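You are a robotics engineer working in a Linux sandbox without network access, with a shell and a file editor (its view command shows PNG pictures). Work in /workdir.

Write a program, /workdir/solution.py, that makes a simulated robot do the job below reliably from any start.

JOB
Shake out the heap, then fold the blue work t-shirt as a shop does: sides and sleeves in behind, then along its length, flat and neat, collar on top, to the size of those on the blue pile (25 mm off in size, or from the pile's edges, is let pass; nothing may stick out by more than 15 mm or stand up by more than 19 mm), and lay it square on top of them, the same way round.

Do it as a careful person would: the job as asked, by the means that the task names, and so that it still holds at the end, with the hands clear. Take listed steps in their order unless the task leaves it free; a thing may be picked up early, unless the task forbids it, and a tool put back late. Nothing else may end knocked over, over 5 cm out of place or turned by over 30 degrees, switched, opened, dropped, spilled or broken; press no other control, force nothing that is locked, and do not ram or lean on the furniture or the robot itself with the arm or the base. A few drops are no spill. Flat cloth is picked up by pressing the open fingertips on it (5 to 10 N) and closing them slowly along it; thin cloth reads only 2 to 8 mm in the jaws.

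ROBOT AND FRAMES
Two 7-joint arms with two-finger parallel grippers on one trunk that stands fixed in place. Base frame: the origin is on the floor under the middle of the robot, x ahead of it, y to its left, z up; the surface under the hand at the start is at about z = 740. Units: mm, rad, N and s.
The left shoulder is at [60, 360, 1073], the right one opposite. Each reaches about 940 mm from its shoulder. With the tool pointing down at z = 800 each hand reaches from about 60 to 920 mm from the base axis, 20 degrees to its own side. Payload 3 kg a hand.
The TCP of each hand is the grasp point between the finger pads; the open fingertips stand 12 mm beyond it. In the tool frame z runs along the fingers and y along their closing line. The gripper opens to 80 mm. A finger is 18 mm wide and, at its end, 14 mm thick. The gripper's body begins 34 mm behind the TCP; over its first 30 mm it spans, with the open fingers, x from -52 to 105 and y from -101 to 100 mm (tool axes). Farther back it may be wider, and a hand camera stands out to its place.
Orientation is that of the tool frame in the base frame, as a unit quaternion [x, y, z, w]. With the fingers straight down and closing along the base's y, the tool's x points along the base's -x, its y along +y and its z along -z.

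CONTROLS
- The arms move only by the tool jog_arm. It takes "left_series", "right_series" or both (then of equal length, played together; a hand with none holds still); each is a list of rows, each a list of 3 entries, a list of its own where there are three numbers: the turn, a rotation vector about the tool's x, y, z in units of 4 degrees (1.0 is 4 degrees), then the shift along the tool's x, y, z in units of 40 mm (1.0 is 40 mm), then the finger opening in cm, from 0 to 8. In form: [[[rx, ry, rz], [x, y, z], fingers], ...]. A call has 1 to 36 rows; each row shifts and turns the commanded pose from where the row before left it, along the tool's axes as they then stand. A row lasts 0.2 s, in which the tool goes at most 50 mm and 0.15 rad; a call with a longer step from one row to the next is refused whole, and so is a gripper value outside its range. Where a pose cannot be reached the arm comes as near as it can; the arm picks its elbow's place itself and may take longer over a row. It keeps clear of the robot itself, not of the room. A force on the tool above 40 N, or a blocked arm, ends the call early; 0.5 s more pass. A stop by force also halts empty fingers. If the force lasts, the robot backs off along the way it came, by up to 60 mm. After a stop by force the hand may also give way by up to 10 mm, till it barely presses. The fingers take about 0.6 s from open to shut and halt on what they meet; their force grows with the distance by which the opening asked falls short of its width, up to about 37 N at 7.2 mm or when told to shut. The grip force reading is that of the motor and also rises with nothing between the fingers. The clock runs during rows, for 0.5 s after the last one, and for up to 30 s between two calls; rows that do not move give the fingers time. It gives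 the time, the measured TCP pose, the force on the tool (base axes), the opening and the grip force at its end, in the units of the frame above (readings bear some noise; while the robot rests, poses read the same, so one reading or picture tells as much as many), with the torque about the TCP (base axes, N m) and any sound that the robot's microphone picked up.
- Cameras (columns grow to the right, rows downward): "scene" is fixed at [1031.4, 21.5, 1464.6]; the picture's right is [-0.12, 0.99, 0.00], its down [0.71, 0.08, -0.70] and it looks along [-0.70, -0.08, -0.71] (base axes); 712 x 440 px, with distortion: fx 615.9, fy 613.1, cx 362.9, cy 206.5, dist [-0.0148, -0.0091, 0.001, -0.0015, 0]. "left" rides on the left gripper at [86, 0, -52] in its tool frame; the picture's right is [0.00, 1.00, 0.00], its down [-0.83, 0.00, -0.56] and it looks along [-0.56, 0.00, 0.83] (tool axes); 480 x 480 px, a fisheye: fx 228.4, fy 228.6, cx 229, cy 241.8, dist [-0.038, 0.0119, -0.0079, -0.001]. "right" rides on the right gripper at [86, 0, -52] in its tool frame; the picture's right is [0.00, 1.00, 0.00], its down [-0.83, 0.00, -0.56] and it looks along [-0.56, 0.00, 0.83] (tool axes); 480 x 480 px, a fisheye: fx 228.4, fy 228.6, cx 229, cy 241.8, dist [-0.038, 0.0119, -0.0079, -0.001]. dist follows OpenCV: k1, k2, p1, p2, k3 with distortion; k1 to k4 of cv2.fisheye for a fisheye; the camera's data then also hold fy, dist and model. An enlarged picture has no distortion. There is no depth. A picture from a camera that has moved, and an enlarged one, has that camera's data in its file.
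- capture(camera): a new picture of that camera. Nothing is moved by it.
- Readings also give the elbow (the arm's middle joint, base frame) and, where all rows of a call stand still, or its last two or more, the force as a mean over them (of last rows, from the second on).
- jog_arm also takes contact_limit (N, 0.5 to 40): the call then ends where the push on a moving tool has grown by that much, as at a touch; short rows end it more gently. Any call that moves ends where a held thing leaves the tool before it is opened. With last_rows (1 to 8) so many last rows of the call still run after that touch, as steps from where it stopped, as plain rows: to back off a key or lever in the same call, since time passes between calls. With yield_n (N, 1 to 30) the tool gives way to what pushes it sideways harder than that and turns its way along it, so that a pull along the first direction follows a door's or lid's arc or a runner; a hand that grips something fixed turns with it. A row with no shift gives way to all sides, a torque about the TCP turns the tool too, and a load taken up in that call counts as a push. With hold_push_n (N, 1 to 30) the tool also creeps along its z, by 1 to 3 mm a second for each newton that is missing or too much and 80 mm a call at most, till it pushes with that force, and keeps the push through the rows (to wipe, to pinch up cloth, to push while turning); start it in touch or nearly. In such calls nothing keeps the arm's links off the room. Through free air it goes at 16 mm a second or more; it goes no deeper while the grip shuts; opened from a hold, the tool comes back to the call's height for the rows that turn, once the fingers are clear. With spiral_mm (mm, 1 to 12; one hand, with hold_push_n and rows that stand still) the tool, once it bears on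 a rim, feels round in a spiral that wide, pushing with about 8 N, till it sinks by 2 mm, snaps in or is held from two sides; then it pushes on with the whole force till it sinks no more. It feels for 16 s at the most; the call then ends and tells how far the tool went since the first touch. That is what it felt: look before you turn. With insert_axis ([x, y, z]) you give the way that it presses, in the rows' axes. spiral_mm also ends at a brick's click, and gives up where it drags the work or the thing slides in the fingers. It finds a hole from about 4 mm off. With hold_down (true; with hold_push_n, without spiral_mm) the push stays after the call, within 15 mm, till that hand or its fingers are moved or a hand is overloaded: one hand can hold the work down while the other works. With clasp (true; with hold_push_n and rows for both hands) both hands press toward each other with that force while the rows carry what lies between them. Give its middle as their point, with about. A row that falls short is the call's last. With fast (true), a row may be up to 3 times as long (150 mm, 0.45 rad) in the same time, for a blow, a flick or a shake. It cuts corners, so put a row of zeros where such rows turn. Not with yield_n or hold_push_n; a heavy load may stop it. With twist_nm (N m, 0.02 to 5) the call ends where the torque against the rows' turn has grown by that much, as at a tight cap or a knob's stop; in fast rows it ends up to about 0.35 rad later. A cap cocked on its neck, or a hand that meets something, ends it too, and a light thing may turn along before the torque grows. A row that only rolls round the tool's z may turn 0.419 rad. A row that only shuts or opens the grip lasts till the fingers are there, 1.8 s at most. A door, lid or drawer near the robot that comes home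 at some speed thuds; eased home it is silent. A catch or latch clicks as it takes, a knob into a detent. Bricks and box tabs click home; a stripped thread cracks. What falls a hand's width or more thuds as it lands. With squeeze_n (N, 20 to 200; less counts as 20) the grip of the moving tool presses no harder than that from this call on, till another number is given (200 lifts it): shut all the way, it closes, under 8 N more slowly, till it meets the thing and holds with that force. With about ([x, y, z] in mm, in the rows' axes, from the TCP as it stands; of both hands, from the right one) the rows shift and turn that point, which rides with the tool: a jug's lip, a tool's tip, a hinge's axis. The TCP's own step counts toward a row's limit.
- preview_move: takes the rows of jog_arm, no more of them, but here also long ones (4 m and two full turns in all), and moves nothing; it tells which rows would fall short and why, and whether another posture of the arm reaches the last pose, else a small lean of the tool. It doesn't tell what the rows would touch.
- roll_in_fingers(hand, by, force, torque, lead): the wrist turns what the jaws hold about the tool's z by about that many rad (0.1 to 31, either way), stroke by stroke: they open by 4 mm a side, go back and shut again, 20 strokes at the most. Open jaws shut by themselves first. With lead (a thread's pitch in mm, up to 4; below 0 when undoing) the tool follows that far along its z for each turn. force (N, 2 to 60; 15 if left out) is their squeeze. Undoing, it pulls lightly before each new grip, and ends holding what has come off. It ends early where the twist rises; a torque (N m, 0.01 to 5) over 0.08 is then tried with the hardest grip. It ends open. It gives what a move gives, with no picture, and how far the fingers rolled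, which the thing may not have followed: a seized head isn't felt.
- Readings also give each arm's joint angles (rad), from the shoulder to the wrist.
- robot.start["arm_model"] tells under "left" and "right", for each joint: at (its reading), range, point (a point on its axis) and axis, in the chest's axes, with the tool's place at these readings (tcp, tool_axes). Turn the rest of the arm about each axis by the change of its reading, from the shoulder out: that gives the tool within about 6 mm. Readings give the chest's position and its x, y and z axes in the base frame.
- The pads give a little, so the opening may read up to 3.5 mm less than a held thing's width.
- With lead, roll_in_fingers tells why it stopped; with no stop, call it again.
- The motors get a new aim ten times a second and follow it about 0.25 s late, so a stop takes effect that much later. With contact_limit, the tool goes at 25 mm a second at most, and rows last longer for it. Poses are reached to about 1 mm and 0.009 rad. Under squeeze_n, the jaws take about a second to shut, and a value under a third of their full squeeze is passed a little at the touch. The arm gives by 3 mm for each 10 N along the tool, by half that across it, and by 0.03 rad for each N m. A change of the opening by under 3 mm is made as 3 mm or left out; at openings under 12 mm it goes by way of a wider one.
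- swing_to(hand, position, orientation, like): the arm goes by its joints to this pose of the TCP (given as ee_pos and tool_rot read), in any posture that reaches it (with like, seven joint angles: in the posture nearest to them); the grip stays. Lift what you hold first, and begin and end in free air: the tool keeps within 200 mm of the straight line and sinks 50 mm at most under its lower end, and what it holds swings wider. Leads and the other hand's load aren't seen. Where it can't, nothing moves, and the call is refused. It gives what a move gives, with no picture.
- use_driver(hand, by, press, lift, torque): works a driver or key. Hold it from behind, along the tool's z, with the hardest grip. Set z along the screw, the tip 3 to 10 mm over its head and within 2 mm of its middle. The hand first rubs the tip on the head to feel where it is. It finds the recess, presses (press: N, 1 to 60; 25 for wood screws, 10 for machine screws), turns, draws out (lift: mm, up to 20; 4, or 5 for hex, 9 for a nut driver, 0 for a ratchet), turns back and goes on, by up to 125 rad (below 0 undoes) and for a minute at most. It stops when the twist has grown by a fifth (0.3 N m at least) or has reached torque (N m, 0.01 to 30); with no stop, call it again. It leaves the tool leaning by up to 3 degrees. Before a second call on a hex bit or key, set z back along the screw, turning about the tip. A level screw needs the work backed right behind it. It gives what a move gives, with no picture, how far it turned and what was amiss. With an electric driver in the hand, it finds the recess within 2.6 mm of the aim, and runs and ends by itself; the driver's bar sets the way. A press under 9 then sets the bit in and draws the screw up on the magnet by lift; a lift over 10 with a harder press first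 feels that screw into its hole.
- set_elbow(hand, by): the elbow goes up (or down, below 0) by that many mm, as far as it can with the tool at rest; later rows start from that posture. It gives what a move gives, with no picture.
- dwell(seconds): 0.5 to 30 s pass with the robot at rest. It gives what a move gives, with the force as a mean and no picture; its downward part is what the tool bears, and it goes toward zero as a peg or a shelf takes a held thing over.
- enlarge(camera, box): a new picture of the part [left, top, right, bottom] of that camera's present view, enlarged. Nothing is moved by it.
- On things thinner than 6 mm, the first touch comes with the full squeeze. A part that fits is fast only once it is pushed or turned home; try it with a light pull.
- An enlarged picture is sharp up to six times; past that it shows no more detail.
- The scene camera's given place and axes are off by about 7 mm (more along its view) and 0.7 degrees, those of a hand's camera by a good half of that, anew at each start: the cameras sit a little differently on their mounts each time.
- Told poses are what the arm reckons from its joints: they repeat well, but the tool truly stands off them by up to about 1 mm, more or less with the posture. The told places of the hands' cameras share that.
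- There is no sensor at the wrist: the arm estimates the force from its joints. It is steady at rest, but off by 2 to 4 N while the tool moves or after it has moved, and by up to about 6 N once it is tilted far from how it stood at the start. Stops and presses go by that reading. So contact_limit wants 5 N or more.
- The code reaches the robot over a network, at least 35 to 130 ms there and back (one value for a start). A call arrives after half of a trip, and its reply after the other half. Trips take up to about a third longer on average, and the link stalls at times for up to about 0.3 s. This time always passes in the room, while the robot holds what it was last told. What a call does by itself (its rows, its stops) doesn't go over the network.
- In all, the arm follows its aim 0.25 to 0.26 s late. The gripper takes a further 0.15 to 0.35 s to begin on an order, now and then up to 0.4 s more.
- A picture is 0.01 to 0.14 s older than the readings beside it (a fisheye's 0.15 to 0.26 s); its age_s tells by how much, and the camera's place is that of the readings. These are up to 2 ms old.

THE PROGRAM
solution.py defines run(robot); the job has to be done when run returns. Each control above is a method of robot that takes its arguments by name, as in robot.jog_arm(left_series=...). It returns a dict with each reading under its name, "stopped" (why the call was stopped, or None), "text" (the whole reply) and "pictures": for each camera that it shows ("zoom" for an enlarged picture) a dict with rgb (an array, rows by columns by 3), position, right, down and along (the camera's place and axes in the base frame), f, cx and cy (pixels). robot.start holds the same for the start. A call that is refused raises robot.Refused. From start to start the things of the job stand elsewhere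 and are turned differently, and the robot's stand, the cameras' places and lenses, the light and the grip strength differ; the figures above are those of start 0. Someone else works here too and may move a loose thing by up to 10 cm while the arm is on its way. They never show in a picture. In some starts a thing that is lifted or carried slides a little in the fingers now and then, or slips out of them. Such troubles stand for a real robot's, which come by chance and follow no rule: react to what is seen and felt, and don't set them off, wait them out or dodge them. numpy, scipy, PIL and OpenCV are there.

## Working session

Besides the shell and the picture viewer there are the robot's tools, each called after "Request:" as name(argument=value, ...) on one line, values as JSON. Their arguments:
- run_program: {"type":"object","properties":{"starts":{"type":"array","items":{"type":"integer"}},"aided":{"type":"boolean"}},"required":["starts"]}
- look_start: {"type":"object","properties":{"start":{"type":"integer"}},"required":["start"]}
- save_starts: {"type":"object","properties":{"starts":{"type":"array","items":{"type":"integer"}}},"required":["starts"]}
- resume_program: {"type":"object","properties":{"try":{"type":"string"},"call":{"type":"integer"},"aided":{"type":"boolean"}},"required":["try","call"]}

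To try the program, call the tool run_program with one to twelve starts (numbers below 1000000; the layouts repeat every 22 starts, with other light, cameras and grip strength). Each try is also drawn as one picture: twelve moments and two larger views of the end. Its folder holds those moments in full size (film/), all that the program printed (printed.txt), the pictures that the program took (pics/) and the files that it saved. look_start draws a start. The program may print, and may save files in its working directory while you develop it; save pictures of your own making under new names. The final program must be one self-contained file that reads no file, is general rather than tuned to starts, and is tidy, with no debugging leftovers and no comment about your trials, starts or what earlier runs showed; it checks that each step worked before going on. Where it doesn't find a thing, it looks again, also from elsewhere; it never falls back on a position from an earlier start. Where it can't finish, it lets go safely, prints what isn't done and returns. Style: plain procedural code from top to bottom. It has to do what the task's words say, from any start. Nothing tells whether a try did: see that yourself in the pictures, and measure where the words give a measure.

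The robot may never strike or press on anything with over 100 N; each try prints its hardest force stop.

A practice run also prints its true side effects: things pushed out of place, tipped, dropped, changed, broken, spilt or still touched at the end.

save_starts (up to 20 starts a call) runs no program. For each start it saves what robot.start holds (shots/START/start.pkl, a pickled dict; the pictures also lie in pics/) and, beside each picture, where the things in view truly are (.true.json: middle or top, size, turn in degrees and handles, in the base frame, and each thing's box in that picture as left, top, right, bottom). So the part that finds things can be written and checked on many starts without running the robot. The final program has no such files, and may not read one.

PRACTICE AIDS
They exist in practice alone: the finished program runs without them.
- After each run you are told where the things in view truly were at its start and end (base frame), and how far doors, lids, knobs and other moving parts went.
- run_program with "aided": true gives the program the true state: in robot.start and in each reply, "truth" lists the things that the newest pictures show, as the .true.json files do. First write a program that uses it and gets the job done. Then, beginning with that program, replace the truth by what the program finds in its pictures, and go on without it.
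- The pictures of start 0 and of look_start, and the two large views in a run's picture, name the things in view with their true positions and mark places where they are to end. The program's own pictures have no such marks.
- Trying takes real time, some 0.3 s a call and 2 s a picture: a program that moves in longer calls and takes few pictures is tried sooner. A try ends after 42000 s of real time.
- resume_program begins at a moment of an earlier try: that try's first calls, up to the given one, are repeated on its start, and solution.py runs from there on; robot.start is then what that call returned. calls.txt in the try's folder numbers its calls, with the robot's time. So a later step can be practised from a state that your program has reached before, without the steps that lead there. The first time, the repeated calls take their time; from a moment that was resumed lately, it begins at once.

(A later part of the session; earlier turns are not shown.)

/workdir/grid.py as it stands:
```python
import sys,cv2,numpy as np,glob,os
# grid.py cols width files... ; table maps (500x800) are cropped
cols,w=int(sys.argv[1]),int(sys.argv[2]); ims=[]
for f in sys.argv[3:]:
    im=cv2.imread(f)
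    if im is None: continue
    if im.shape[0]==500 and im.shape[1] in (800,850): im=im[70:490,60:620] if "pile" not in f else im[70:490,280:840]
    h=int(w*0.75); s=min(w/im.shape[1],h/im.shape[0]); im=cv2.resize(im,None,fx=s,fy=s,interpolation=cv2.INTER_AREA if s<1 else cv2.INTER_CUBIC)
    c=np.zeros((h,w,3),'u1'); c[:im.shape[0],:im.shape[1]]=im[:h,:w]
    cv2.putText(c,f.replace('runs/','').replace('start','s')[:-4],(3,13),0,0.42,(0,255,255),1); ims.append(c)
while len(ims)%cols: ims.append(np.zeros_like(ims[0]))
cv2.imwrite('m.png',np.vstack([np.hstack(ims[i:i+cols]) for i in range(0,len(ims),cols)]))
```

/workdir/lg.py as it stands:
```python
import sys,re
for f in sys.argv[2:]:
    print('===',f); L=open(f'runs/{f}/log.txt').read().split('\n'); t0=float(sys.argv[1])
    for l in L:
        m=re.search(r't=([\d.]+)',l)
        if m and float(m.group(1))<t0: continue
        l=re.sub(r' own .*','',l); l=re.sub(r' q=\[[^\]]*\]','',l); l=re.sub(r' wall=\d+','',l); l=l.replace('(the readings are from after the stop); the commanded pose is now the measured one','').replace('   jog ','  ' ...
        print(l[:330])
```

```bash
cd /workdir && python3 lg.py 60 025_start3 | cut -c1-260; grep -h "own" runs/025_start*/log.txt | grep -E "pinched|hang|laid|tail|third" | cut -c1-220 | head -60
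```

```text
=== 025_start3
  t=63.9 rows=0 | r [475,-180,754] err=[0,1,-3] 0.4deg F=[-1,1,8] w=4.2 
[pinched] t=63.9
  t=66.2 rows=8 | l [560,154,1351] err=[0,0,-1] 0.3deg F=[0,1,0] w=4.2 | r [562,-378,1347] err=[2,-1,-5] 0.3deg F=[1,1,-1] w=3.8 
[span] t=66.2 span=530.0 pull=0.2
  t=67.0 rows=1 | r [560,-393,1352] err=[0,0,0] 0.3deg F=[1,1,0] w=3.8 
[span] t=67.0 span=546.0 pull=0.2
  t=67.8 rows=1 | r [560,-408,1352] err=[0,0,0] 0.3deg F=[0,2,-1] w=3.8 
[span] t=67.8 span=562.0 pull=1.4
  t=68.6 rows=1 | r [560,-424,1352] err=[0,0,0] 0.3deg F=[1,1,0] w=3.8 
  t=75.1 rows=27 | l [323,154,783] err=[3,0,1] 0.2deg F=[3,2,1] w=4.2 | r [322,-420,781] err=[2,-1,-1] 0.5deg F=[0,1,0] w=3.8 
[laid] t=75.1
  t=76.9 rows=4 | l [323,154,782] err=[3,0,0] 0.2deg F=[2,2,0] w=30.1 | r [322,-421,781] err=[2,-1,-1] 0.4deg F=[0,1,0] w=29.8 
  t=78.5 rows=3 | l [322,154,871] err=[2,0,-1] 0.4deg F=[0,-1,-2] w=30.1 | r [323,-447,871] err=[3,-2,-1] 0.3deg F=[-1,3,0] w=29.8 
  t=80.9 rows=9 | l [644,13,1102] err=[0,0,0] 0.2deg F=[2,2,-1] w=80.0 | r [642,-326,1102] err=[-1,1,0] 0.1deg F=[0,0,-2] w=80.0 
[print] t=80.9 area=0.0
[open] t=80.9 fit=[545.4,162.1,-96.0] miss=2.4 corner=[-180.0,-1.2]
[line] t=80.9 span=596.3
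  t=83.5 rows=9 | l [641,132,757] err=[0,-1,0] 0.2deg F=[1,0,2] w=49.9 | r [629,-464,757] err=[0,0,0] 0.3deg F=[1,2,0] w=49.6 
  t=91.7 rows=0 | l [642,132,755] err=[1,-1,-2] 0.5deg F=[-2,0,8] w=3.8 | r [629,-464,754] err=[1,0,-3] 0.5deg F=[-2,1,10] w=4.2 
[pinched] t=91.7
  t=100.2 rows=38 | l [388,153,824] err=[-2,0,-3] 0.1deg F=[-1,2,-1] w=3.8 | r [390,-450,825] err=[0,0,-3] 0.4deg F=[0,1,-1] w=3.8 
  t=101.5 rows=38 | l [320,154,765] err=[0,1,-1] 0.1deg F=[2,-1,-1] w=3.8 | r [320,-449,766] err=[0,1,0] 0.3deg F=[1,2,0] w=3.8 
[laid] t=101.5
  t=103.2 rows=4 | l [320,154,765] err=[0,1,-1] 0.1deg F=[1,-1,-1] w=29.8 | r [320,-449,766] err=[0,1,0] 0.3deg F=[0,2,0] w=29.8 
  t=105.2 rows=3 | l [321,174,855] err=[1,1,-1] 0.4deg F=[2,2,0] w=29.8 | r [321,-474,855] err=[1,0,-1] 0.3deg F=[0,0,-4] w=29.8 
  t=109.2 rows=0 | r [643,-326,1102] err=[0,0,0] 0.0deg F=[0,-1,-1] w=29.8 
  t=111.5 rows=8 | l [644,16,1102] err=[1,2,0] 0.2deg F=[1,1,1] w=79.7 | r [643,-326,1102] err=[0,0,0] 0.2deg F=[1,0,0] w=80.0 
[open] t=111.5 fit=[463.7,166.7,-89.1] miss=3.1 corner=[-223.0,-10.2]
[line] t=111.5 span=607.3
  t=114.1 rows=9 | l [604,163,757] err=[-1,-1,0] 0.3deg F=[2,1,0] w=49.6 | r [621,-444,758] err=[-1,0,0] 0.3deg F=[-1,2,0] w=49.9 
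  t=123.0 rows=0 | l [605,162,755] err=[0,-1,-2] 0.3deg F=[2,1,7] w=4.2 | r [622,-444,754] err=[0,0,-3] 0.2deg F=[0,3,8] w=3.8 
[pinched] t=123.0
  t=131.3 rows=38 | l [388,154,825] err=[-2,0,-3] 0.4deg F=[1,1,-2] w=3.8 | r [389,-454,825] err=[-1,0,-3] 0.3deg F=[0,2,-2] w=3.8 
  t=132.4 rows=38 | l [321,154,766] err=[1,1,0] 0.4deg F=[1,0,-1] w=3.8 | r [320,-453,765] err=[0,1,-1] 0.3deg F=[0,2,0] w=3.8 
[laid] t=132.4
  t=134.1 rows=4 | l [321,154,766] err=[1,0,0] 0.4deg F=[0,1,-1] w=30.1 | r [320,-453,765] err=[0,1,-1] 0.2deg F=[1,2,0] w=29.8 
  t=136.3 rows=3 | l [321,173,856] err=[1,0,0] 0.2deg F=[0,1,-4] w=30.1 | r [320,-479,855] err=[0,0,-1] 0.2deg F=[0,2,-1] w=29.8 
  t=140.2 rows=0 | l [643,14,1102] err=[0,0,0] 0.0deg F=[0,3,0] w=30.1 
  t=142.6 rows=9 | l [643,14,1103] err=[0,0,1] 0.1deg F=[2,0,0] w=79.7 | r [642,-324,1103] err=[-1,3,1] 0.3deg F=[0,2,0] w=80.0 
[print] t=142.6 area=0.0
[facedown] t=142.6 fit=[454.9,152.6,-87.8] miss=2.7 hemwidth=366.6 armpit=397.9 crease=[304.6,-178.0] up=-92.0
  t=145.1 rows=9 | l [669,154,756] err=[0,-1,-1] 0.1deg F=[0,2,0] w=44.5 | r [813,-338,758] err=[1,-1,0] 0.3deg F=[1,1,1] w=45.1 
  t=158.3 rows=0 | l [670,153,755] err=[1,-1,-2] 0.4deg F=[-1,1,9] w=6.4 | r [814,-338,754] err=[1,-1,-3] 0.4deg F=[1,2,8] w=3.2 
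[pinched] t=158.3
  t=162.1 rows=16 | l [570,159,766] err=[0,1,-4] 0.1deg F=[3,2,0] w=3.2 | r [391,-322,767] err=[-2,0,-3] 0.2deg F=[1,0,0] w=3.2 
  t=168.2 rows=4 | l [570,158,766] err=[0,1,-4] 0.2deg F=[2,1,-1] w=24.3 | r [391,-322,767] err=[-1,0,-3] 0.2deg F=[1,0,0] w=24.3 
  t=170.4 rows=4 | l [536,159,855] err=[0,0,-5] 0.2deg F=[1,0,-3] w=24.3 | r [357,-320,857] err=[0,0,-3] 0.4deg F=[-1,1,-1] w=24.3 
  t=173.5 rows=9 | l [568,-2,1102] err=[0,0,0] 0.1deg F=[1,1,-3] w=80.0 | r [567,-343,1102] err=[-1,-1,0] 0.4deg F=[0,3,-1] w=80.0 
[strip] t=173.5 widths=[286.6,286.6,286.5,288.4,290.2,286.6,286.5,282.6] length=686.5 crease=[316.7,-157.2] up=-91.5
  t=174.9 rows=3 | l [587,159,952] err=[-1,0,0] 0.4deg F=[0,-1,-1] w=49.9 
  t=177.6 rows=10 | r [352,156,761] err=[3,2,1] 0.5deg F=[1,1,0] w=49.9 | l [589,160,760] err=[1,1,0] 0.4deg F=[2,1,-3] w=49.9 
  t=180.7 rows=0 | r [354,156,756] err=[5,1,-4] 0.4deg F=[1,2,4] w=22.7 | l [588,159,756] err=[0,1,-4] 0.6deg F=[2,-1,1] w=23.7 !! stopped in row 5 (left hand): the held thing left the tool; the commanded pose is now the measured one
  t=186.7 rows=0 | r [354,156,756] err=[1,1,0] 0.3deg F=[1,1,8] w=3.2 | l [588,158,756] err=[0,-1,0] 0.2deg F=[2,0,8] w=5.8 
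[pinched] t=186.7
  t=190.3 rows=9 | l [565,295,1078] err=[-1,0,-4] 0.3deg F=[0,2,-4] w=5.1 | r [332,294,1078] err=[0,-1,-4] 0.4deg F=[1,2,0] w=3.2 
[drawn] t=190.3 short=21.0 y=295 height=330
  t=191.3 rows=2 | l [567,316,1082] err=[1,0,0] 0.1deg F=[1,2,-4] w=5.1 | r [332,316,1082] err=[0,0,0] 0.3deg F=[2,1,0] w=3.2 
[drawn] t=191.3 short=19.0 y=316.0 height=330.0
  t=192.4 rows=2 | l [566,335,1082] err=[0,0,0] 0.1deg F=[0,2,-3] w=5.1 | r [331,335,1082] err=[0,0,0] 0.3deg F=[1,1,1] w=3.2 
[drawn] t=192.4 short=-5.0 y=335.0 height=330.0
  t=194.8 rows=8 | l [565,89,943] err=[-1,-1,1] 0.4deg F=[-1,2,-2] w=5.1 | r [333,89,944] err=[1,-1,2] 0.6deg F=[2,2,1] w=3.2 
[aim] t=194.8 near=[300.6,-104.0] far=[567.3,-113.3] top=-140.0
  t=197.5 rows=9 | l [554,-71,776] err=[1,0,0] 0.4deg F=[2,2,-2] w=5.4 | r [318,-62,775] err=[0,1,-1] 0.5deg F=[0,0,0] w=3.2 
  t=203.6 rows=4 | l [554,-71,776] err=[1,0,0] 0.3deg F=[2,2,-2] w=30.4 | r [318,-62,775] err=[0,1,-1] 0.4deg F=[0,1,1] w=30.1 
  t=206.5 rows=4 | l [552,-116,866] err=[1,0,0] 0.4deg F=[1,3,-2] w=30.4 | r [316,-107,865] err=[0,1,-1] 0.5deg F=[1,1,1] w=30.1 
[folded] t=206.5
  t=209.0 rows=6 | l [551,-56,946] err=[0,0,0] 0.3deg F=[0,1,-2] w=30.4 | r [558,-480,1052] err=[-2,0,0] 0.3deg F=[0,1,-2] w=79.7 
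  t=210.4 rows=4 | l [512,13,1052] err=[0,0,0] 0.3deg F=[4,-1,-3] w=79.7 
[packet] t=210.4 size=[356.6,290.4] widths=[296.2,294.3,292.3,294.3,288.6,286.3,284.5,286.5] ends=[316.3,334.1] up=-88.5
  t=211.7 rows=3 | l [493,109,991] err=[0,0,-1] 0.3deg F=[1,3,0] w=79.7 
  t=213.0 rows=3 | l [493,9,992] err=[0,0,0] 0.3deg F=[2,-1,-2] w=79.7 
  t=214.3 rows=3 | l [493,-92,993] err=[0,-1,1] 0.2deg F=[0,2,-2] w=79.7 
  t=215.7 rows=4 | l [583,10,992] err=[0,1,0] 0.3deg F=[0,0,-2] w=79.7 
  t=217.1 rows=4 | l [423,10,993] err=[0,1,1] 0.1deg F=[1,2,-1] w=79.7 
[views] t=217.1 true=[([509,-727,777],-2.0),([526,-726,757],-4.0)]
  t=218.7 rows=4 | l [479,299,1082] err=[-1,-1,0] 0.4deg F=[0,-1,-2] w=79.7 
  t=220.3 rows=5 | r [577,-729,1090] err=[0,-1,1] 0.3deg F=[0,2,-1] w=79.7 
[pile] t=220.3 centre=[505.3,-727.7] yaw=-1.8 size=[352.1,280.2] true=[([509,-727,777],-2.0),([526,-726,757],-4.0),([516,-724,744],-3.0)]
  t=222.3 rows=3 | r [578,-728,1088] err=[0,0,-1] 0.4deg F=[2,0,-1] w=79.7 
[pile] t=222.3 centre=[504.1,-727.6] yaw=-1.8 size=[350.4,279.8] true=[([509,-727,777],-2.0),([526,-726,757],-4.0),([516,-724,744],-3.0)]
  t=224.3 rows=6 | r [498,-919,910] err=[0,-1,1] 0.3deg F=[1,0,1] w=79.7 
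  t=225.8 rows=4 | r [498,-917,769] err=[-1,1,-1] 0.3deg F=[1,2,0] w=79.7 
  t=226.9 rows=1 | r [498,-917,756] err=[0,0,0] 0.3deg F=[0,1,1] w=79.7 
  t=231.9 rows=22 | r [512,-552,756] err=[1,0,0] 0.5deg F=[-1,2,0] w=79.7 
  t=233.1 rows=3 | r [512,-552,928] err=[1,0,-1] 0.2deg F=[1,2,-2] w=79.7 
  t=235.5 rows=9 | r [565,-358,1090] err=[1,0,1] 0.3deg F=[-1,0,-1] w=79.7 
[pile] t=235.5 centre=[497.0,-362.5] yaw=6.2 size=[351.5,279.9] true=[([502,-361,777],6.0),([516,-349,757],4.0),([508,-356,744],5.0)]
[pushed] t=235.5 off=[5.8,-4.2] yaw=6.2 home_yaw=-1.8
  t=237.9 rows=8 | l [318,-84,762] err=[1,3,0] 0.4deg F=[1,3,8] w=63.0 | r [549,-98,763] err=[0,1,1] 0.4deg F=[1,1,-1] w=64.0 
  t=247.1 rows=0 | l [319,-85,761] err=[1,3,-1] 0.5deg F=[2,2,9] w=8.0 | r [548,-96,758] err=[-1,3,-4] 0.5deg F=[-1,1,9] w=4.8 
[pinched] t=247.1
  t=253.2 rows=27 | l [311,-268,1117] err=[0,1,-5] 0.5deg F=[2,1,0] w=6.7 | r [334,-494,1118] err=[-1,0,-3] 0.4deg F=[0,1,-1] w=4.5 
[over] t=253.2
  t=258.1 rows=21 | l [586,-242,816] err=[-1,-4,3] 0.4deg F=[1,0,5] w=7.0 | r [612,-465,815] err=[1,0,2] 0.4deg F=[0,2,1] w=4.5 
[down] t=258.1
  t=260.9 rows=4 | l [586,-241,813] err=[-1,-3,0] 0.6deg F=[2,-1,1] w=29.8 | r [612,-465,813] err=[1,-1,0] 0.5deg F=[2,1,0] w=29.4 
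  t=262.2 rows=4 | l [631,-236,932] err=[0,-2,0] 0.5deg F=[2,-2,-2] w=29.8 | r [656,-460,934] err=[0,-1,1] 0.5deg F=[0,1,-1] w=29.4 
  t=264.7 rows=6 | l [478,249,1081] err=[-2,-1,-1] 0.5deg F=[3,-1,-2] w=79.7 
  t=266.9 rows=8 | r [558,-262,992] err=[1,1,0] 0.4deg F=[-1,1,-1] w=79.7 
  t=268.1 rows=3 | r [557,-363,992] err=[0,-1,0] 0.4deg F=[-2,1,0] w=79.7 
  t=269.5 rows=3 | r [558,-463,992] err=[0,-1,0] 0.4deg F=[1,1,0] w=79.7 
  t=270.9 rows=4 | r [647,-362,992] err=[0,1,0] 0.3deg F=[0,3,0] w=79.7 
  t=272.3 rows=4 | r [487,-363,992] err=[0,-1,0] 0.4deg F=[0,2,0] w=79.7 
[views] t=272.3 true=[([502,-361,777],6.0),([516,-349,757],4.0)]
  t=273.8 rows=4 | r [571,-362,1119] err=[1,0,0] 0.2deg F=[-1,1,1] w=79.7 
[pile] t=273.8 centre=[488.2,-361.6] yaw=9.3 size=[347.7,290.9] true=[([502,-361,777],6.0),([516,-349,757],4.0),([508,-356,744],5.0)]
  t=278.5 rows=0 | r [457,-174,939] err=[0,0,0] 0.0deg F=[1,0,0] w=79.7 
  t=279.3 rows=1 | r [458,-174,939] err=[0,1,0] 0.4deg F=[0,1,0] w=79.7 
  t=280.9 rows=5 | r [459,-174,770] err=[1,0,0] 0.3deg F=[-1,2,1] w=79.7 
  t=282.0 rows=1 | r [458,-174,756] err=[0,0,0] 0.3deg F=[-1,1,1] w=79.7 
  t=287.0 rows=22 | r [517,-534,756] err=[-2,-1,0] 0.5deg F=[0,2,-1] w=79.7 
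  t=288.3 rows=4 | r [517,-534,958] err=[-2,-1,-1] 0.4deg F=[-1,2,1] w=79.7 
  t=291.8 rows=0 | r [578,-728,1119] err=[0,0,0] 0.0deg F=[-1,2,-1] w=79.7 
  t=293.0 rows=3 | r [578,-728,1119] err=[0,0,0] 0.3deg F=[0,1,0] w=79.7 
[pile] t=293.0 centre=[509.3,-731.7] yaw=1.2 size=[345.8,290.8] true=[([524,-734,777],-2.0),([541,-734,757],-5.0),([531,-730,744],-3.0)]
[pushed] t=293.0 off=[4.0,-4.0] yaw=1.2 home_yaw=-1.8
  t=295.4 rows=5 | l [480,360,1083] err=[0,0,1] 0.7deg F=[0,1,-2] w=79.7 | r [482,-361,1082] err=[2,-1,0] 0.3deg F=[-1,2,1] w=79.7 
[end] t=295.4 true=[]

[pinched] t=26.3 wall=283 own [[631, 84, 744], [669, -18, 742], [508, 47, 757], [702, 65, 741]] neck [628, -123, 744] top 884.0 open 0.11
[hang] t=31.7 wall=433 own [[566, 149, 800], [558, 46, 1016], [542, 38, 1528], [537, 45, 897]] neck [518, 137, 1249] top 1555.0 open 0.06
[tail] t=36.5 wall=562 end=[592.3, -49.4] out=[0.2, 1.0] own [[606, -46, 754], [548, -294, 758], [546, -530, 1224], [515, -188, 751]] neck [470, -475, 913] top 1234.0 open 0.19
[pinched] t=42.5 wall=717 own [[603, -37, 744], [548, -294, 758], [545, -530, 1224], [514, -188, 751]] neck [471, -477, 913] top 1234.0 open 0.19
[third] t=52.4 wall=979 fit=[1065.6, 100.1, -136.2] miss=7.0 own [[777, 188, 952], [565, -47, 749], [741, -421, 745], [470, -19, 741]] neck [604, -366, 742] top 979.0 open 0.46
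[pinched] t=62.1 wall=1180 own [[776, 188, 952], [563, -54, 750], [723, -415, 745], [462, -42, 741]] neck [589, -352, 742] top 979.0 open 0.45
[laid] t=73.4 wall=1428 own [[419, 163, 771], [749, 59, 750], [904, -421, 748], [555, -349, 741]] neck [535, -501, 742] top 791.0 open 0.67
[pinched] t=25.8 wall=335 own [[504, 81, 744], [565, -9, 742], [397, 14, 758], [578, 80, 741]] neck [550, -121, 744] top 884.0 open 0.11
[hang] t=31.3 wall=482 own [[548, 95, 794], [461, -4, 1014], [484, -8, 1532], [462, -8, 899]] neck [488, 87, 1247] top 1559.0 open 0.06
[tail] t=35.4 wall=594 end=[630.8, -119.2] out=[0.4, 0.9] own [[633, -116, 742], [454, -362, 753], [492, -581, 1226], [432, -256, 750]] neck [413, -532, 920] top 1237.0 open 0.21
[pinched] t=41.2 wall=747 own [[627, -126, 741], [454, -362, 754], [492, -581, 1227], [432, -256, 750]] neck [417, -537, 919] top 1237.0 open 0.21
[third] t=50.9 wall=1003 fit=[1011.1, 56.8, -135.7] miss=5.2 own [[719, 116, 956], [517, -87, 754], [700, -481, 766], [407, -69, 743]] neck [550, -415, 742] top 991.0 open 0.51
[pinched] t=61.2 wall=1234 own [[719, 115, 956], [512, -93, 753], [687, -476, 766], [401, -93, 742]] neck [535, -401, 742] top 991.0 open 0.5
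[laid] t=72.3 wall=1467 own [[322, 64, 770], [374, -353, 783], [815, -506, 749], [456, -436, 741]] neck [444, -576, 742] top 803.0 open 0.56
[pinched] t=26.9 wall=343 own [[567, 124, 744], [605, 22, 742], [446, 87, 755], [638, 105, 741]] neck [564, -83, 744] top 884.0 open 0.11
[hang] t=32.4 wall=508 own [[586, 188, 805], [478, 140, 1025], [486, 98, 1528], [459, 154, 913]] neck [544, 215, 1266] top 1558.0 open 0.06
[tail] t=36.9 wall=632 end=[645.0, -35.1] out=[0.3, 1.0] own [[647, -33, 742], [482, -263, 758], [488, -476, 1222], [435, -166, 751]] neck [422, -453, 921] top 1236.0 open 0.21
[pinched] t=43.8 wall=812 own [[644, -42, 741], [482, -262, 758], [488, -476, 1222], [436, -165, 751]] neck [421, -453, 921] top 1237.0 open 0.21
[third] t=53.7 wall=1052 fit=[1007.4, 157.0, -135.0] miss=3.3 own [[718, 221, 952], [525, -2, 749], [695, -356, 765], [396, 13, 742]] neck [564, -323, 742] top 981.0 open 0.48
[pinched] t=63.9 wall=1273 own [[718, 221, 952], [526, -7, 749], [685, -354, 765], [395, -9, 747]] neck [551, -309, 742] top 980.0 open 0.48
[laid] t=75.1 wall=1493 own [[323, 168, 771], [712, 147, 747], [829, -402, 750], [458, -326, 741]] neck [455, -480, 745] top 794.0 open 0.79
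[pinched] t=91.7 wall=1649 own [[297, 171, 742], [687, 148, 749], [814, -412, 750], [459, -326, 741]] neck [482, -484, 742] top 771.0 open 0.8
[laid] t=101.5 wall=1767 own [[691, 184, 746], [370, 165, 755], [498, -388, 754], [810, -360, 745]] neck [450, -482, 742] top 766.0 open 0.77
[pinched] t=123.0 wall=1921 own [[665, 184, 752], [400, 165, 756], [513, -386, 753], [790, -374, 745]] neck [477, -487, 742] top 765.0 open 0.73
[laid] t=132.4 wall=2032 own [[380, 170, 757], [686, 168, 742], [813, -368, 742], [479, -388, 747]] neck [457, -494, 742] top 774.0 open 0.79
[pinched] t=158.3 wall=2254 own [[398, 165, 758], [672, 167, 742], [812, -364, 750], [492, -383, 747]] neck [474, -490, 742] top 763.0 open 0.78
[pinched] t=186.7 wall=2545 own [[387, 172, 770], [550, 179, 762], [383, -329, 758], [491, -370, 745]] neck [470, -478, 742] top 772.0 open 0.54
[pinched] t=247.1 wall=3165 own [[360, -82, 763], [514, -107, 750], [362, 12, 749], [471, -18, 745]] neck [449, -111, 755] top 792.0 open 0.27
[pinched] t=26.9 wall=313 own [[598, -37, 744], [627, -142, 742], [478, -62, 757], [667, -62, 741]] neck [577, -243, 744] top 884.0 open 0.11
[hang] t=32.4 wall=466 own [[558, 50, 792], [494, -52, 1009], [500, -54, 1531], [470, -41, 896]] neck [512, 49, 1246] top 1553.0 open 0.06
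[tail] t=37.3 wall=604 end=[557.2, -145.2] out=[0.0, 1.0] own [[567, -141, 742], [497, -395, 751], [507, -625, 1226], [438, -302, 751]] neck [424, -572, 919] top 1236.0 open 0.19
[pinched] t=43.4 wall=767 own [[558, -137, 750], [497, -395, 751], [506, -625, 1226], [438, -302, 751]] neck [425, -574, 918] top 1236.0 open 0.19
[third] t=53.0 wall=997 fit=[1023.3, 5.4, -135.9] miss=5.9 own [[734, 89, 957], [525, -137, 746], [726, -506, 815], [417, -117, 743]] neck [561, -462, 742] top 979.0 open 0.46
[pinched] t=63.4 wall=1207 own [[734, 89, 957], [523, -142, 746], [711, -508, 810], [408, -137, 746]] neck [547, -448, 742] top 979.0 open 0.45
[laid] t=75.8 wall=1465 own [[368, 40, 777], [380, -398, 746], [868, -541, 744], [506, -483, 748]] neck [495, -621, 742] top 793.0 open 0.53
[pinched] t=26.7 wall=309 own [[475, 102, 744], [517, 0, 742], [355, 62, 754], [547, 84, 741]] neck [479, -106, 744] top 884.0 open 0.11
[hang] t=32.3 wall=473 own [[553, 225, 807], [484, 122, 1023], [486, 106, 1526], [459, 138, 907]] neck [507, 222, 1260] top 1558.0 open 0.06
[tail] t=36.9 wall=597 end=[600.4, -31.3] out=[-0.1, 1.0] own [[612, -33, 743], [489, -256, 754], [487, -471, 1224], [441, -159, 751]] neck [420, -438, 918] top 1238.0 open 0.2
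[pinched] t=43.0 wall=743 own [[616, -37, 744], [490, -255, 754], [487, -471, 1223], [440, -159, 751]] neck [421, -438, 918] top 1238.0 open 0.19
[third] t=53.7 wall=1015 fit=[1038.7, 168.6, -136.9] miss=4.2 own [[735, 225, 954], [537, 25, 747], [717, -365, 763], [421, 50, 745]] neck [573, -290, 742] top 989.0 open 0.43
[pinched] t=64.2 wall=1219 own [[735, 226, 954], [535, 18, 746], [702, -362, 761], [415, 27, 746]] neck [559, -276, 742] top 989.0 open 0.42
[laid] t=75.8 wall=1463 own [[333, 203, 769], [311, -186, 767], [813, -333, 744], [463, -279, 741]] neck [443, -429, 742] top 804.0 open 0.53
[pinched] t=28.7 wall=318 own [[627, 173, 744], [695, 87, 742], [523, 99, 755], [701, 176, 741]] neck [689, -26, 744] top 884.0 open 0.11
[hang] t=34.4 wall=474 own [[576, 293, 813], [556, 169, 1026], [538, 145, 1524], [535, 167, 909]] neck [512, 241, 1263] top 1559.0 open 0.07
[tail] t=38.7 wall=592 end=[625.3, 36.7] out=[0.0, 1.0] own [[645, 26, 745], [535, -210, 763], [537, -431, 1221], [483, -110, 748]] neck [471, -397, 916] top 1235.0 open 0.18
[pinched] t=44.9 wall=735 own [[626, 26, 742], [535, -210, 763], [537, -431, 1221], [483, -110, 748]] neck [472, -398, 916] top 1235.0 open 0.18
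[third] t=56.4 wall=1022 fit=[1059.0, 219.0, -134.2] miss=3.7 own [[770, 262, 958], [579, 63, 758], [748, -329, 772], [449, 69, 742]] neck [612, -269, 742] top 992.0 open 0.47
[pinched] t=66.6 wall=1238 own [[770, 261, 958], [575, 59, 758], [739, -327, 769], [446, 46, 745]] neck [596, -256, 742] top 992.0 open 0.47
[laid] t=78.5 wall=1484 own [[406, 235, 769], [682, -37, 754], [905, -313, 749], [554, -268, 741]] neck [534, -403, 744] top 802.0 open 0.6
```

```bash
cd /workdir && python3 hm.py runs/025_start3/views_packet.pkl runs/025_start3/views_pile.pkl && cp m.png m2.png && cd runs/025_start3 && ls film && cd ../.. && python3 grid.py 4 420 runs/025_start3/d0[7-9]*.png runs/025_start3/d1[0-6]*.png runs/025_start3/d2[0-2]*.png
```

```text
00_0s.png
01_27s.png
02_39s.png
03_64s.png
04_81s.png
05_109s.png
06_131s.png
07_168s.png
08_190s.png
09_232s.png
10_253s.png
11_295s.png
```

View /workdir/m2.png

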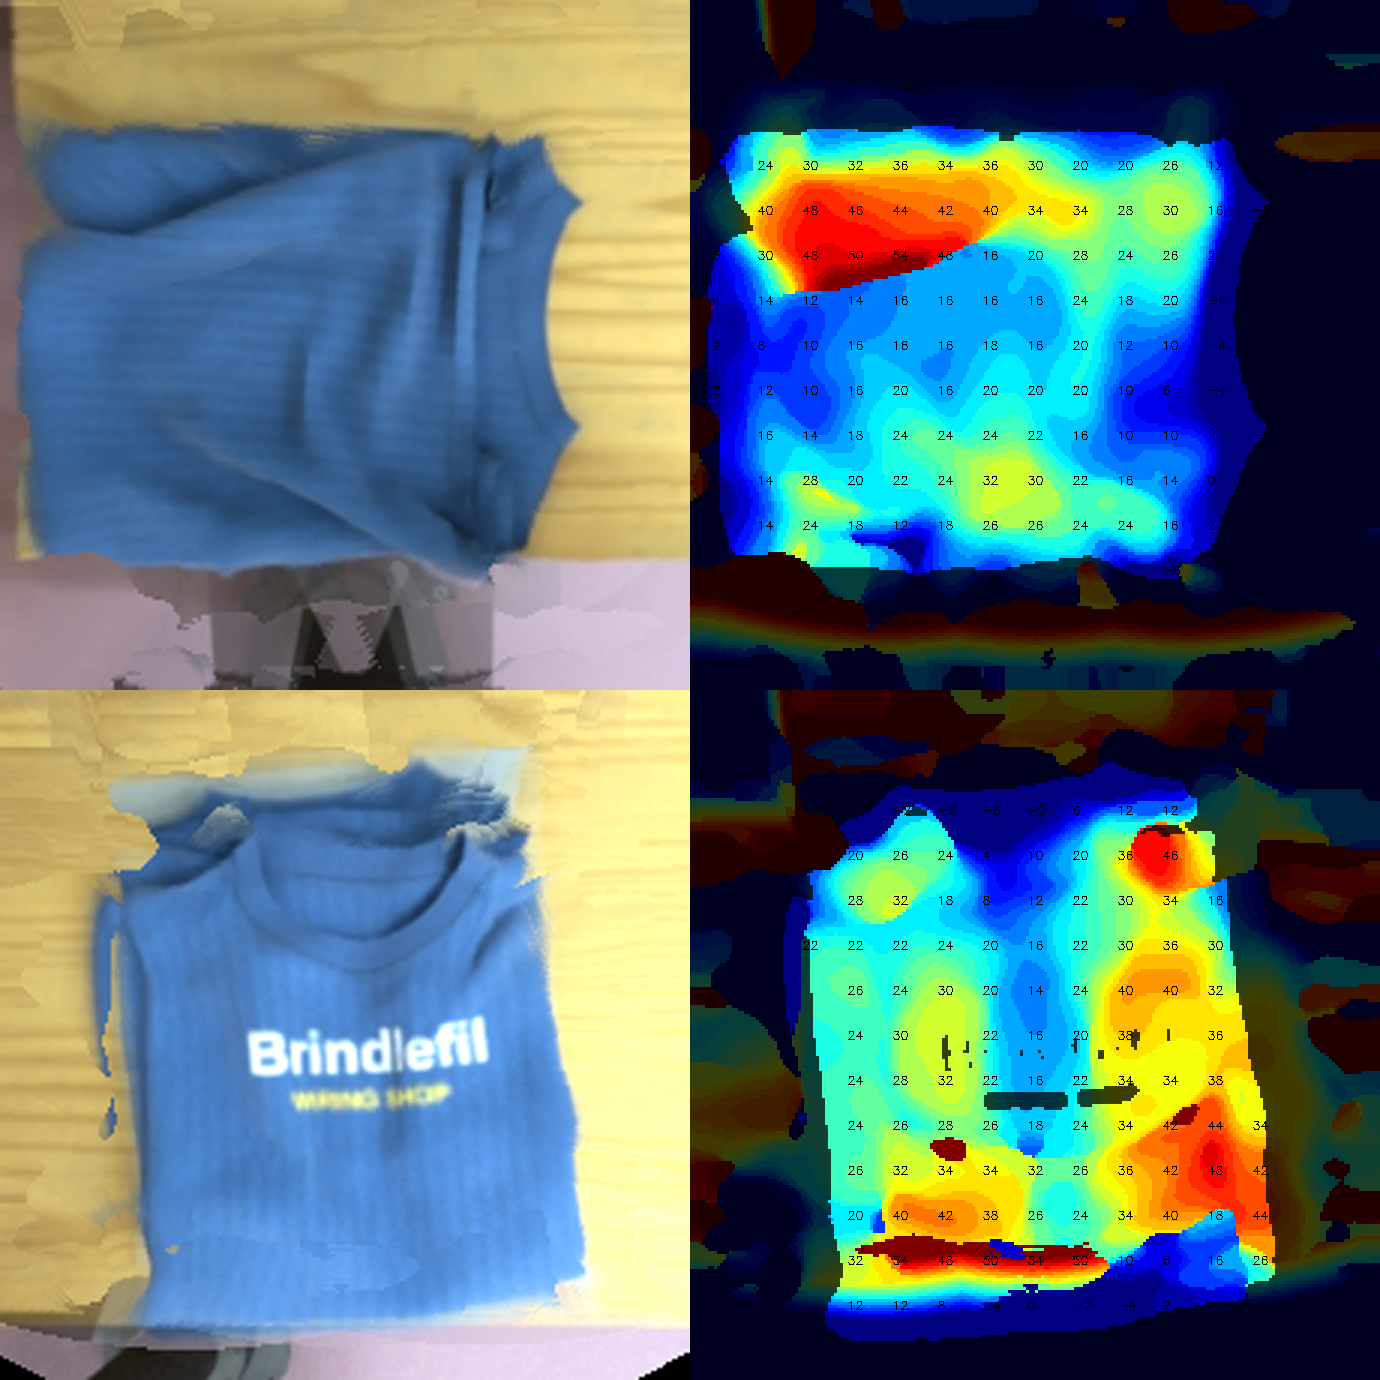

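View /workdir/m.png

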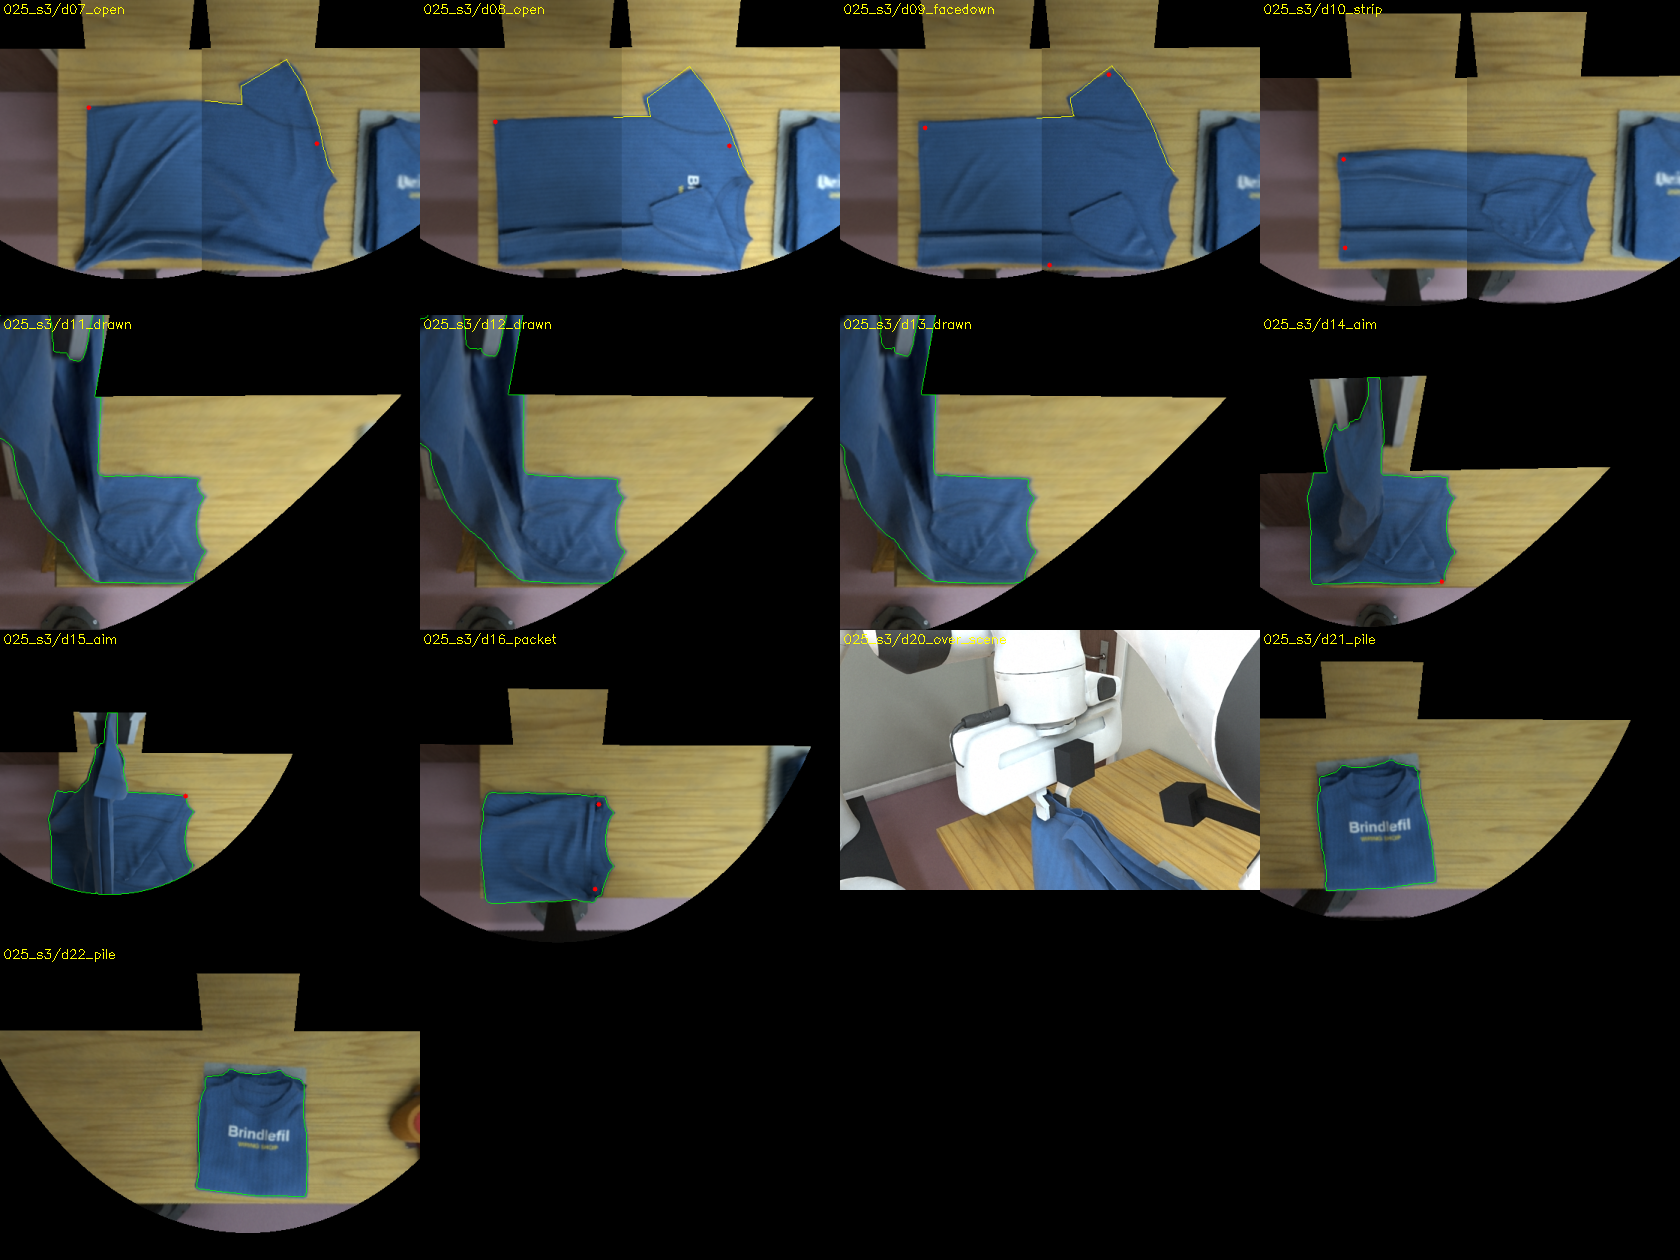

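View /workdir/runs/025_start3/film.png

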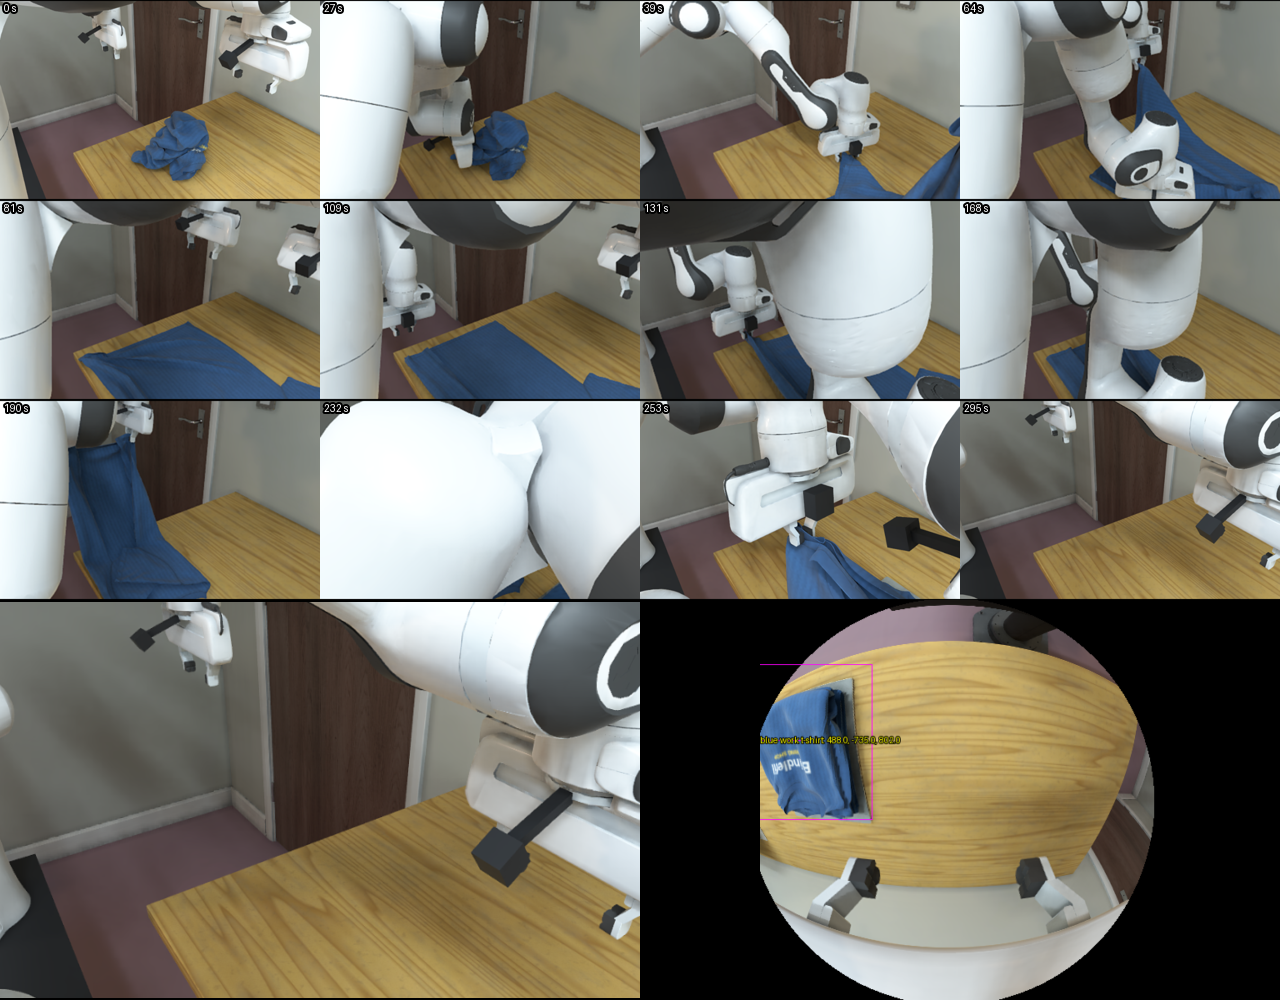

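```bash
cd /workdir && grep -E "^\[" runs/025_start3/log.txt | tail -16 | sed -E 's/ wall=[0-9]+//; s/true=.*own/own/' | cut -c1-250; for s in 0 1 2 3 4 5 6 7 8 9 10 11; do echo "== $s"; grep -E "^\[(third|laid)|span" runs/017_start$s/log.txt | grep -v jog | sed -E 's/ wall=[0-9]+//' | cut -c1-200 | awk '/^   span/{last=$0;next} {if(last)print last; last=""; print}' | head -4; done; python3 grid.py 6 280 $(for s in 0 1 2 3 4 5 6 7 8 9 10 11; do ls runs/017_start$s/d*_third.png | head -1; ls runs/017_start$s/d*_faceup.png | head -1; done)
```

```text
[aim] t=194.8 near=[300.6, -104.0] far=[567.3, -113.3] top=-140.0 own [[372, 95, 954], [523, 99, 948], [363, 27, 758], [472, -11, 745]] neck [454, -121, 742] top 959.0 open 0.31
[folded] t=206.5 own [[360, -95, 752], [511, -103, 751], [362, 18, 751], [472, -13, 745]] neck [454, -121, 742] top 793.0 open 0.29
[packet] t=210.4 size=[356.6, 290.4] widths=[296.2, 294.3, 292.3, 294.3, 288.6, 286.3, 284.5, 286.5] ends=[316.3, 334.1] up=-88.5 own [[360, -95, 752], [511, -103, 751], [362, 18, 751], [472, -13, 745]] neck [454, -121, 742] top 793.0 open 0.29
[views] t=217.1 own [[360, -95, 752], [511, -103, 751], [362, 18, 751], [472, -13, 745]] neck [454, -121, 742] top 793.0 open 0.29
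[pile] t=220.3 centre=[505.3, -727.7] yaw=-1.8 size=[352.1, 280.2] own [[360, -95, 752], [511, -103, 751], [362, 18, 751], [472, -13, 745]] neck [454, -121, 742] top 793.0 open 0.29
[pile] t=222.3 centre=[504.1, -727.6] yaw=-1.8 size=[350.4, 279.8] own [[360, -95, 752], [511, -103, 751], [362, 18, 751], [472, -13, 745]] neck [454, -121, 742] top 793.0 open 0.29
[pile] t=235.5 centre=[497.0, -362.5] yaw=6.2 size=[351.5, 279.9] own [[360, -95, 752], [511, -103, 751], [362, 18, 751], [472, -13, 745]] neck [454, -121, 742] top 793.0 open 0.29
[pushed] t=235.5 off=[5.8, -4.2] yaw=6.2 home_yaw=-1.8 own [[360, -95, 752], [511, -103, 751], [362, 18, 751], [472, -13, 745]] neck [454, -121, 742] top 793.0 open 0.29
[pinched] t=247.1 own [[360, -82, 763], [514, -107, 750], [362, 12, 749], [471, -18, 745]] neck [449, -111, 755] top 792.0 open 0.27
[over] t=253.2 own [[319, -307, 1117], [310, -467, 1106], [319, -378, 916], [310, -394, 980]] neck [296, -395, 1103] top 1130.0 open 0.07
[down] t=258.1 own [[594, -282, 822], [599, -438, 821], [445, -366, 792], [504, -359, 794]] neck [581, -374, 827] top 845.0 open 0.26
[views] t=272.3 own [[618, -283, 804], [621, -416, 808], [444, -366, 792], [503, -359, 793]] neck [622, -371, 802] top 836.0 open 0.28
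[pile] t=273.8 centre=[488.2, -361.6] yaw=9.3 size=[347.7, 290.9] own [[618, -283, 804], [621, -416, 808], [444, -366, 792], [503, -359, 793]] neck [622, -371, 802] top 836.0 open 0.28
[pile] t=293.0 centre=[509.3, -731.7] yaw=1.2 size=[345.8, 290.8] own [[651, -674, 804], [634, -806, 808], [467, -730, 792], [526, -732, 793]] neck [642, -761, 802] top 835.0 open 0.28
[pushed] t=293.0 off=[4.0, -4.0] yaw=1.2 home_yaw=-1.8 own [[651, -674, 804], [634, -806, 808], [467, -730, 792], [526, -732, 793]] neck [642, -761, 802] top 835.0 open 0.28
[end] t=295.4 own [[651, -674, 804], [634, -806, 808], [467, -730, 792], [526, -732, 793]] neck [642, -761, 802] top 835.0 open 0.28
== 0
== 1
== 2
== 3
== 4
== 5
== 6
== 7
== 8
== 9
== 10
== 11grep: runs/017_start7/log.txt: No such file or directory
grep: runs/017_start9/log.txt: No such file or directory
ls: cannot access 'runs/017_start0/d*_third.png': No such file or directory
ls: cannot access 'runs/017_start0/d*_faceup.png': No such file or directory
ls: cannot access 'runs/017_start1/d*_third.png': No such file or directory
ls: cannot access 'runs/017_start1/d*_faceup.png': No such file or directory
ls: cannot access 'runs/017_start2/d*_third.png': No such file or directory
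ls: cannot access 'runs/017_start2/d*_faceup.png': No such file or directory
ls: cannot access 'runs/017_start3/d*_third.png': No such file or directory
ls: cannot access 'runs/017_start3/d*_faceup.png': No such file or directory
ls: cannot access 'runs/017_start4/d*_third.png': No such file or directory
ls: cannot access 'runs/017_start4/d*_faceup.png': No such file or directory
ls: cannot access 'runs/017_start5/d*_third.png': No such file or directory
ls: cannot access 'runs/017_start5/d*_faceup.png': No such file or directory
ls: cannot access 'runs/017_start6/d*_third.png': No such file or directory
ls: cannot access 'runs/017_start6/d*_faceup.png': No such file or directory
ls: cannot access 'runs/017_start7/d*_third.png': No such file or directory
ls: cannot access 'runs/017_start7/d*_faceup.png': No such file or directory
ls: cannot access 'runs/017_start8/d*_third.png': No such file or directory
ls: cannot access 'runs/017_start8/d*_faceup.png': No such file or directory
ls: cannot access 'runs/017_start9/d*_third.png': No such file or directory
ls: cannot access 'runs/017_start9/d*_faceup.png': No such file or directory
ls: cannot access 'runs/017_start10/d*_third.png': No such file or directory
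ls: cannot access 'runs/017_start10/d*_faceup.png': No such file or directory
ls: cannot access 'runs/017_start11/d*_third.png': No such file or directory
ls: cannot access 'runs/017_start11/d*_faceup.png': No such file or directory
Traceback (most recent call last):
  File "/workdir/grid.py", line 12, in <module>
    cv2.imwrite('m.png',np.vstack([np.hstack(ims[i:i+cols]) for i in range(0,len(ims),cols)]))
                        ~~~~~~~~~^^^^^^^^^^^^^^^^^^^^^^^^^^^^^^^^^^^^^^^^^^^^^^^^^^^^^^^^^^^^
ValueError: need at least one array to concatenate
```

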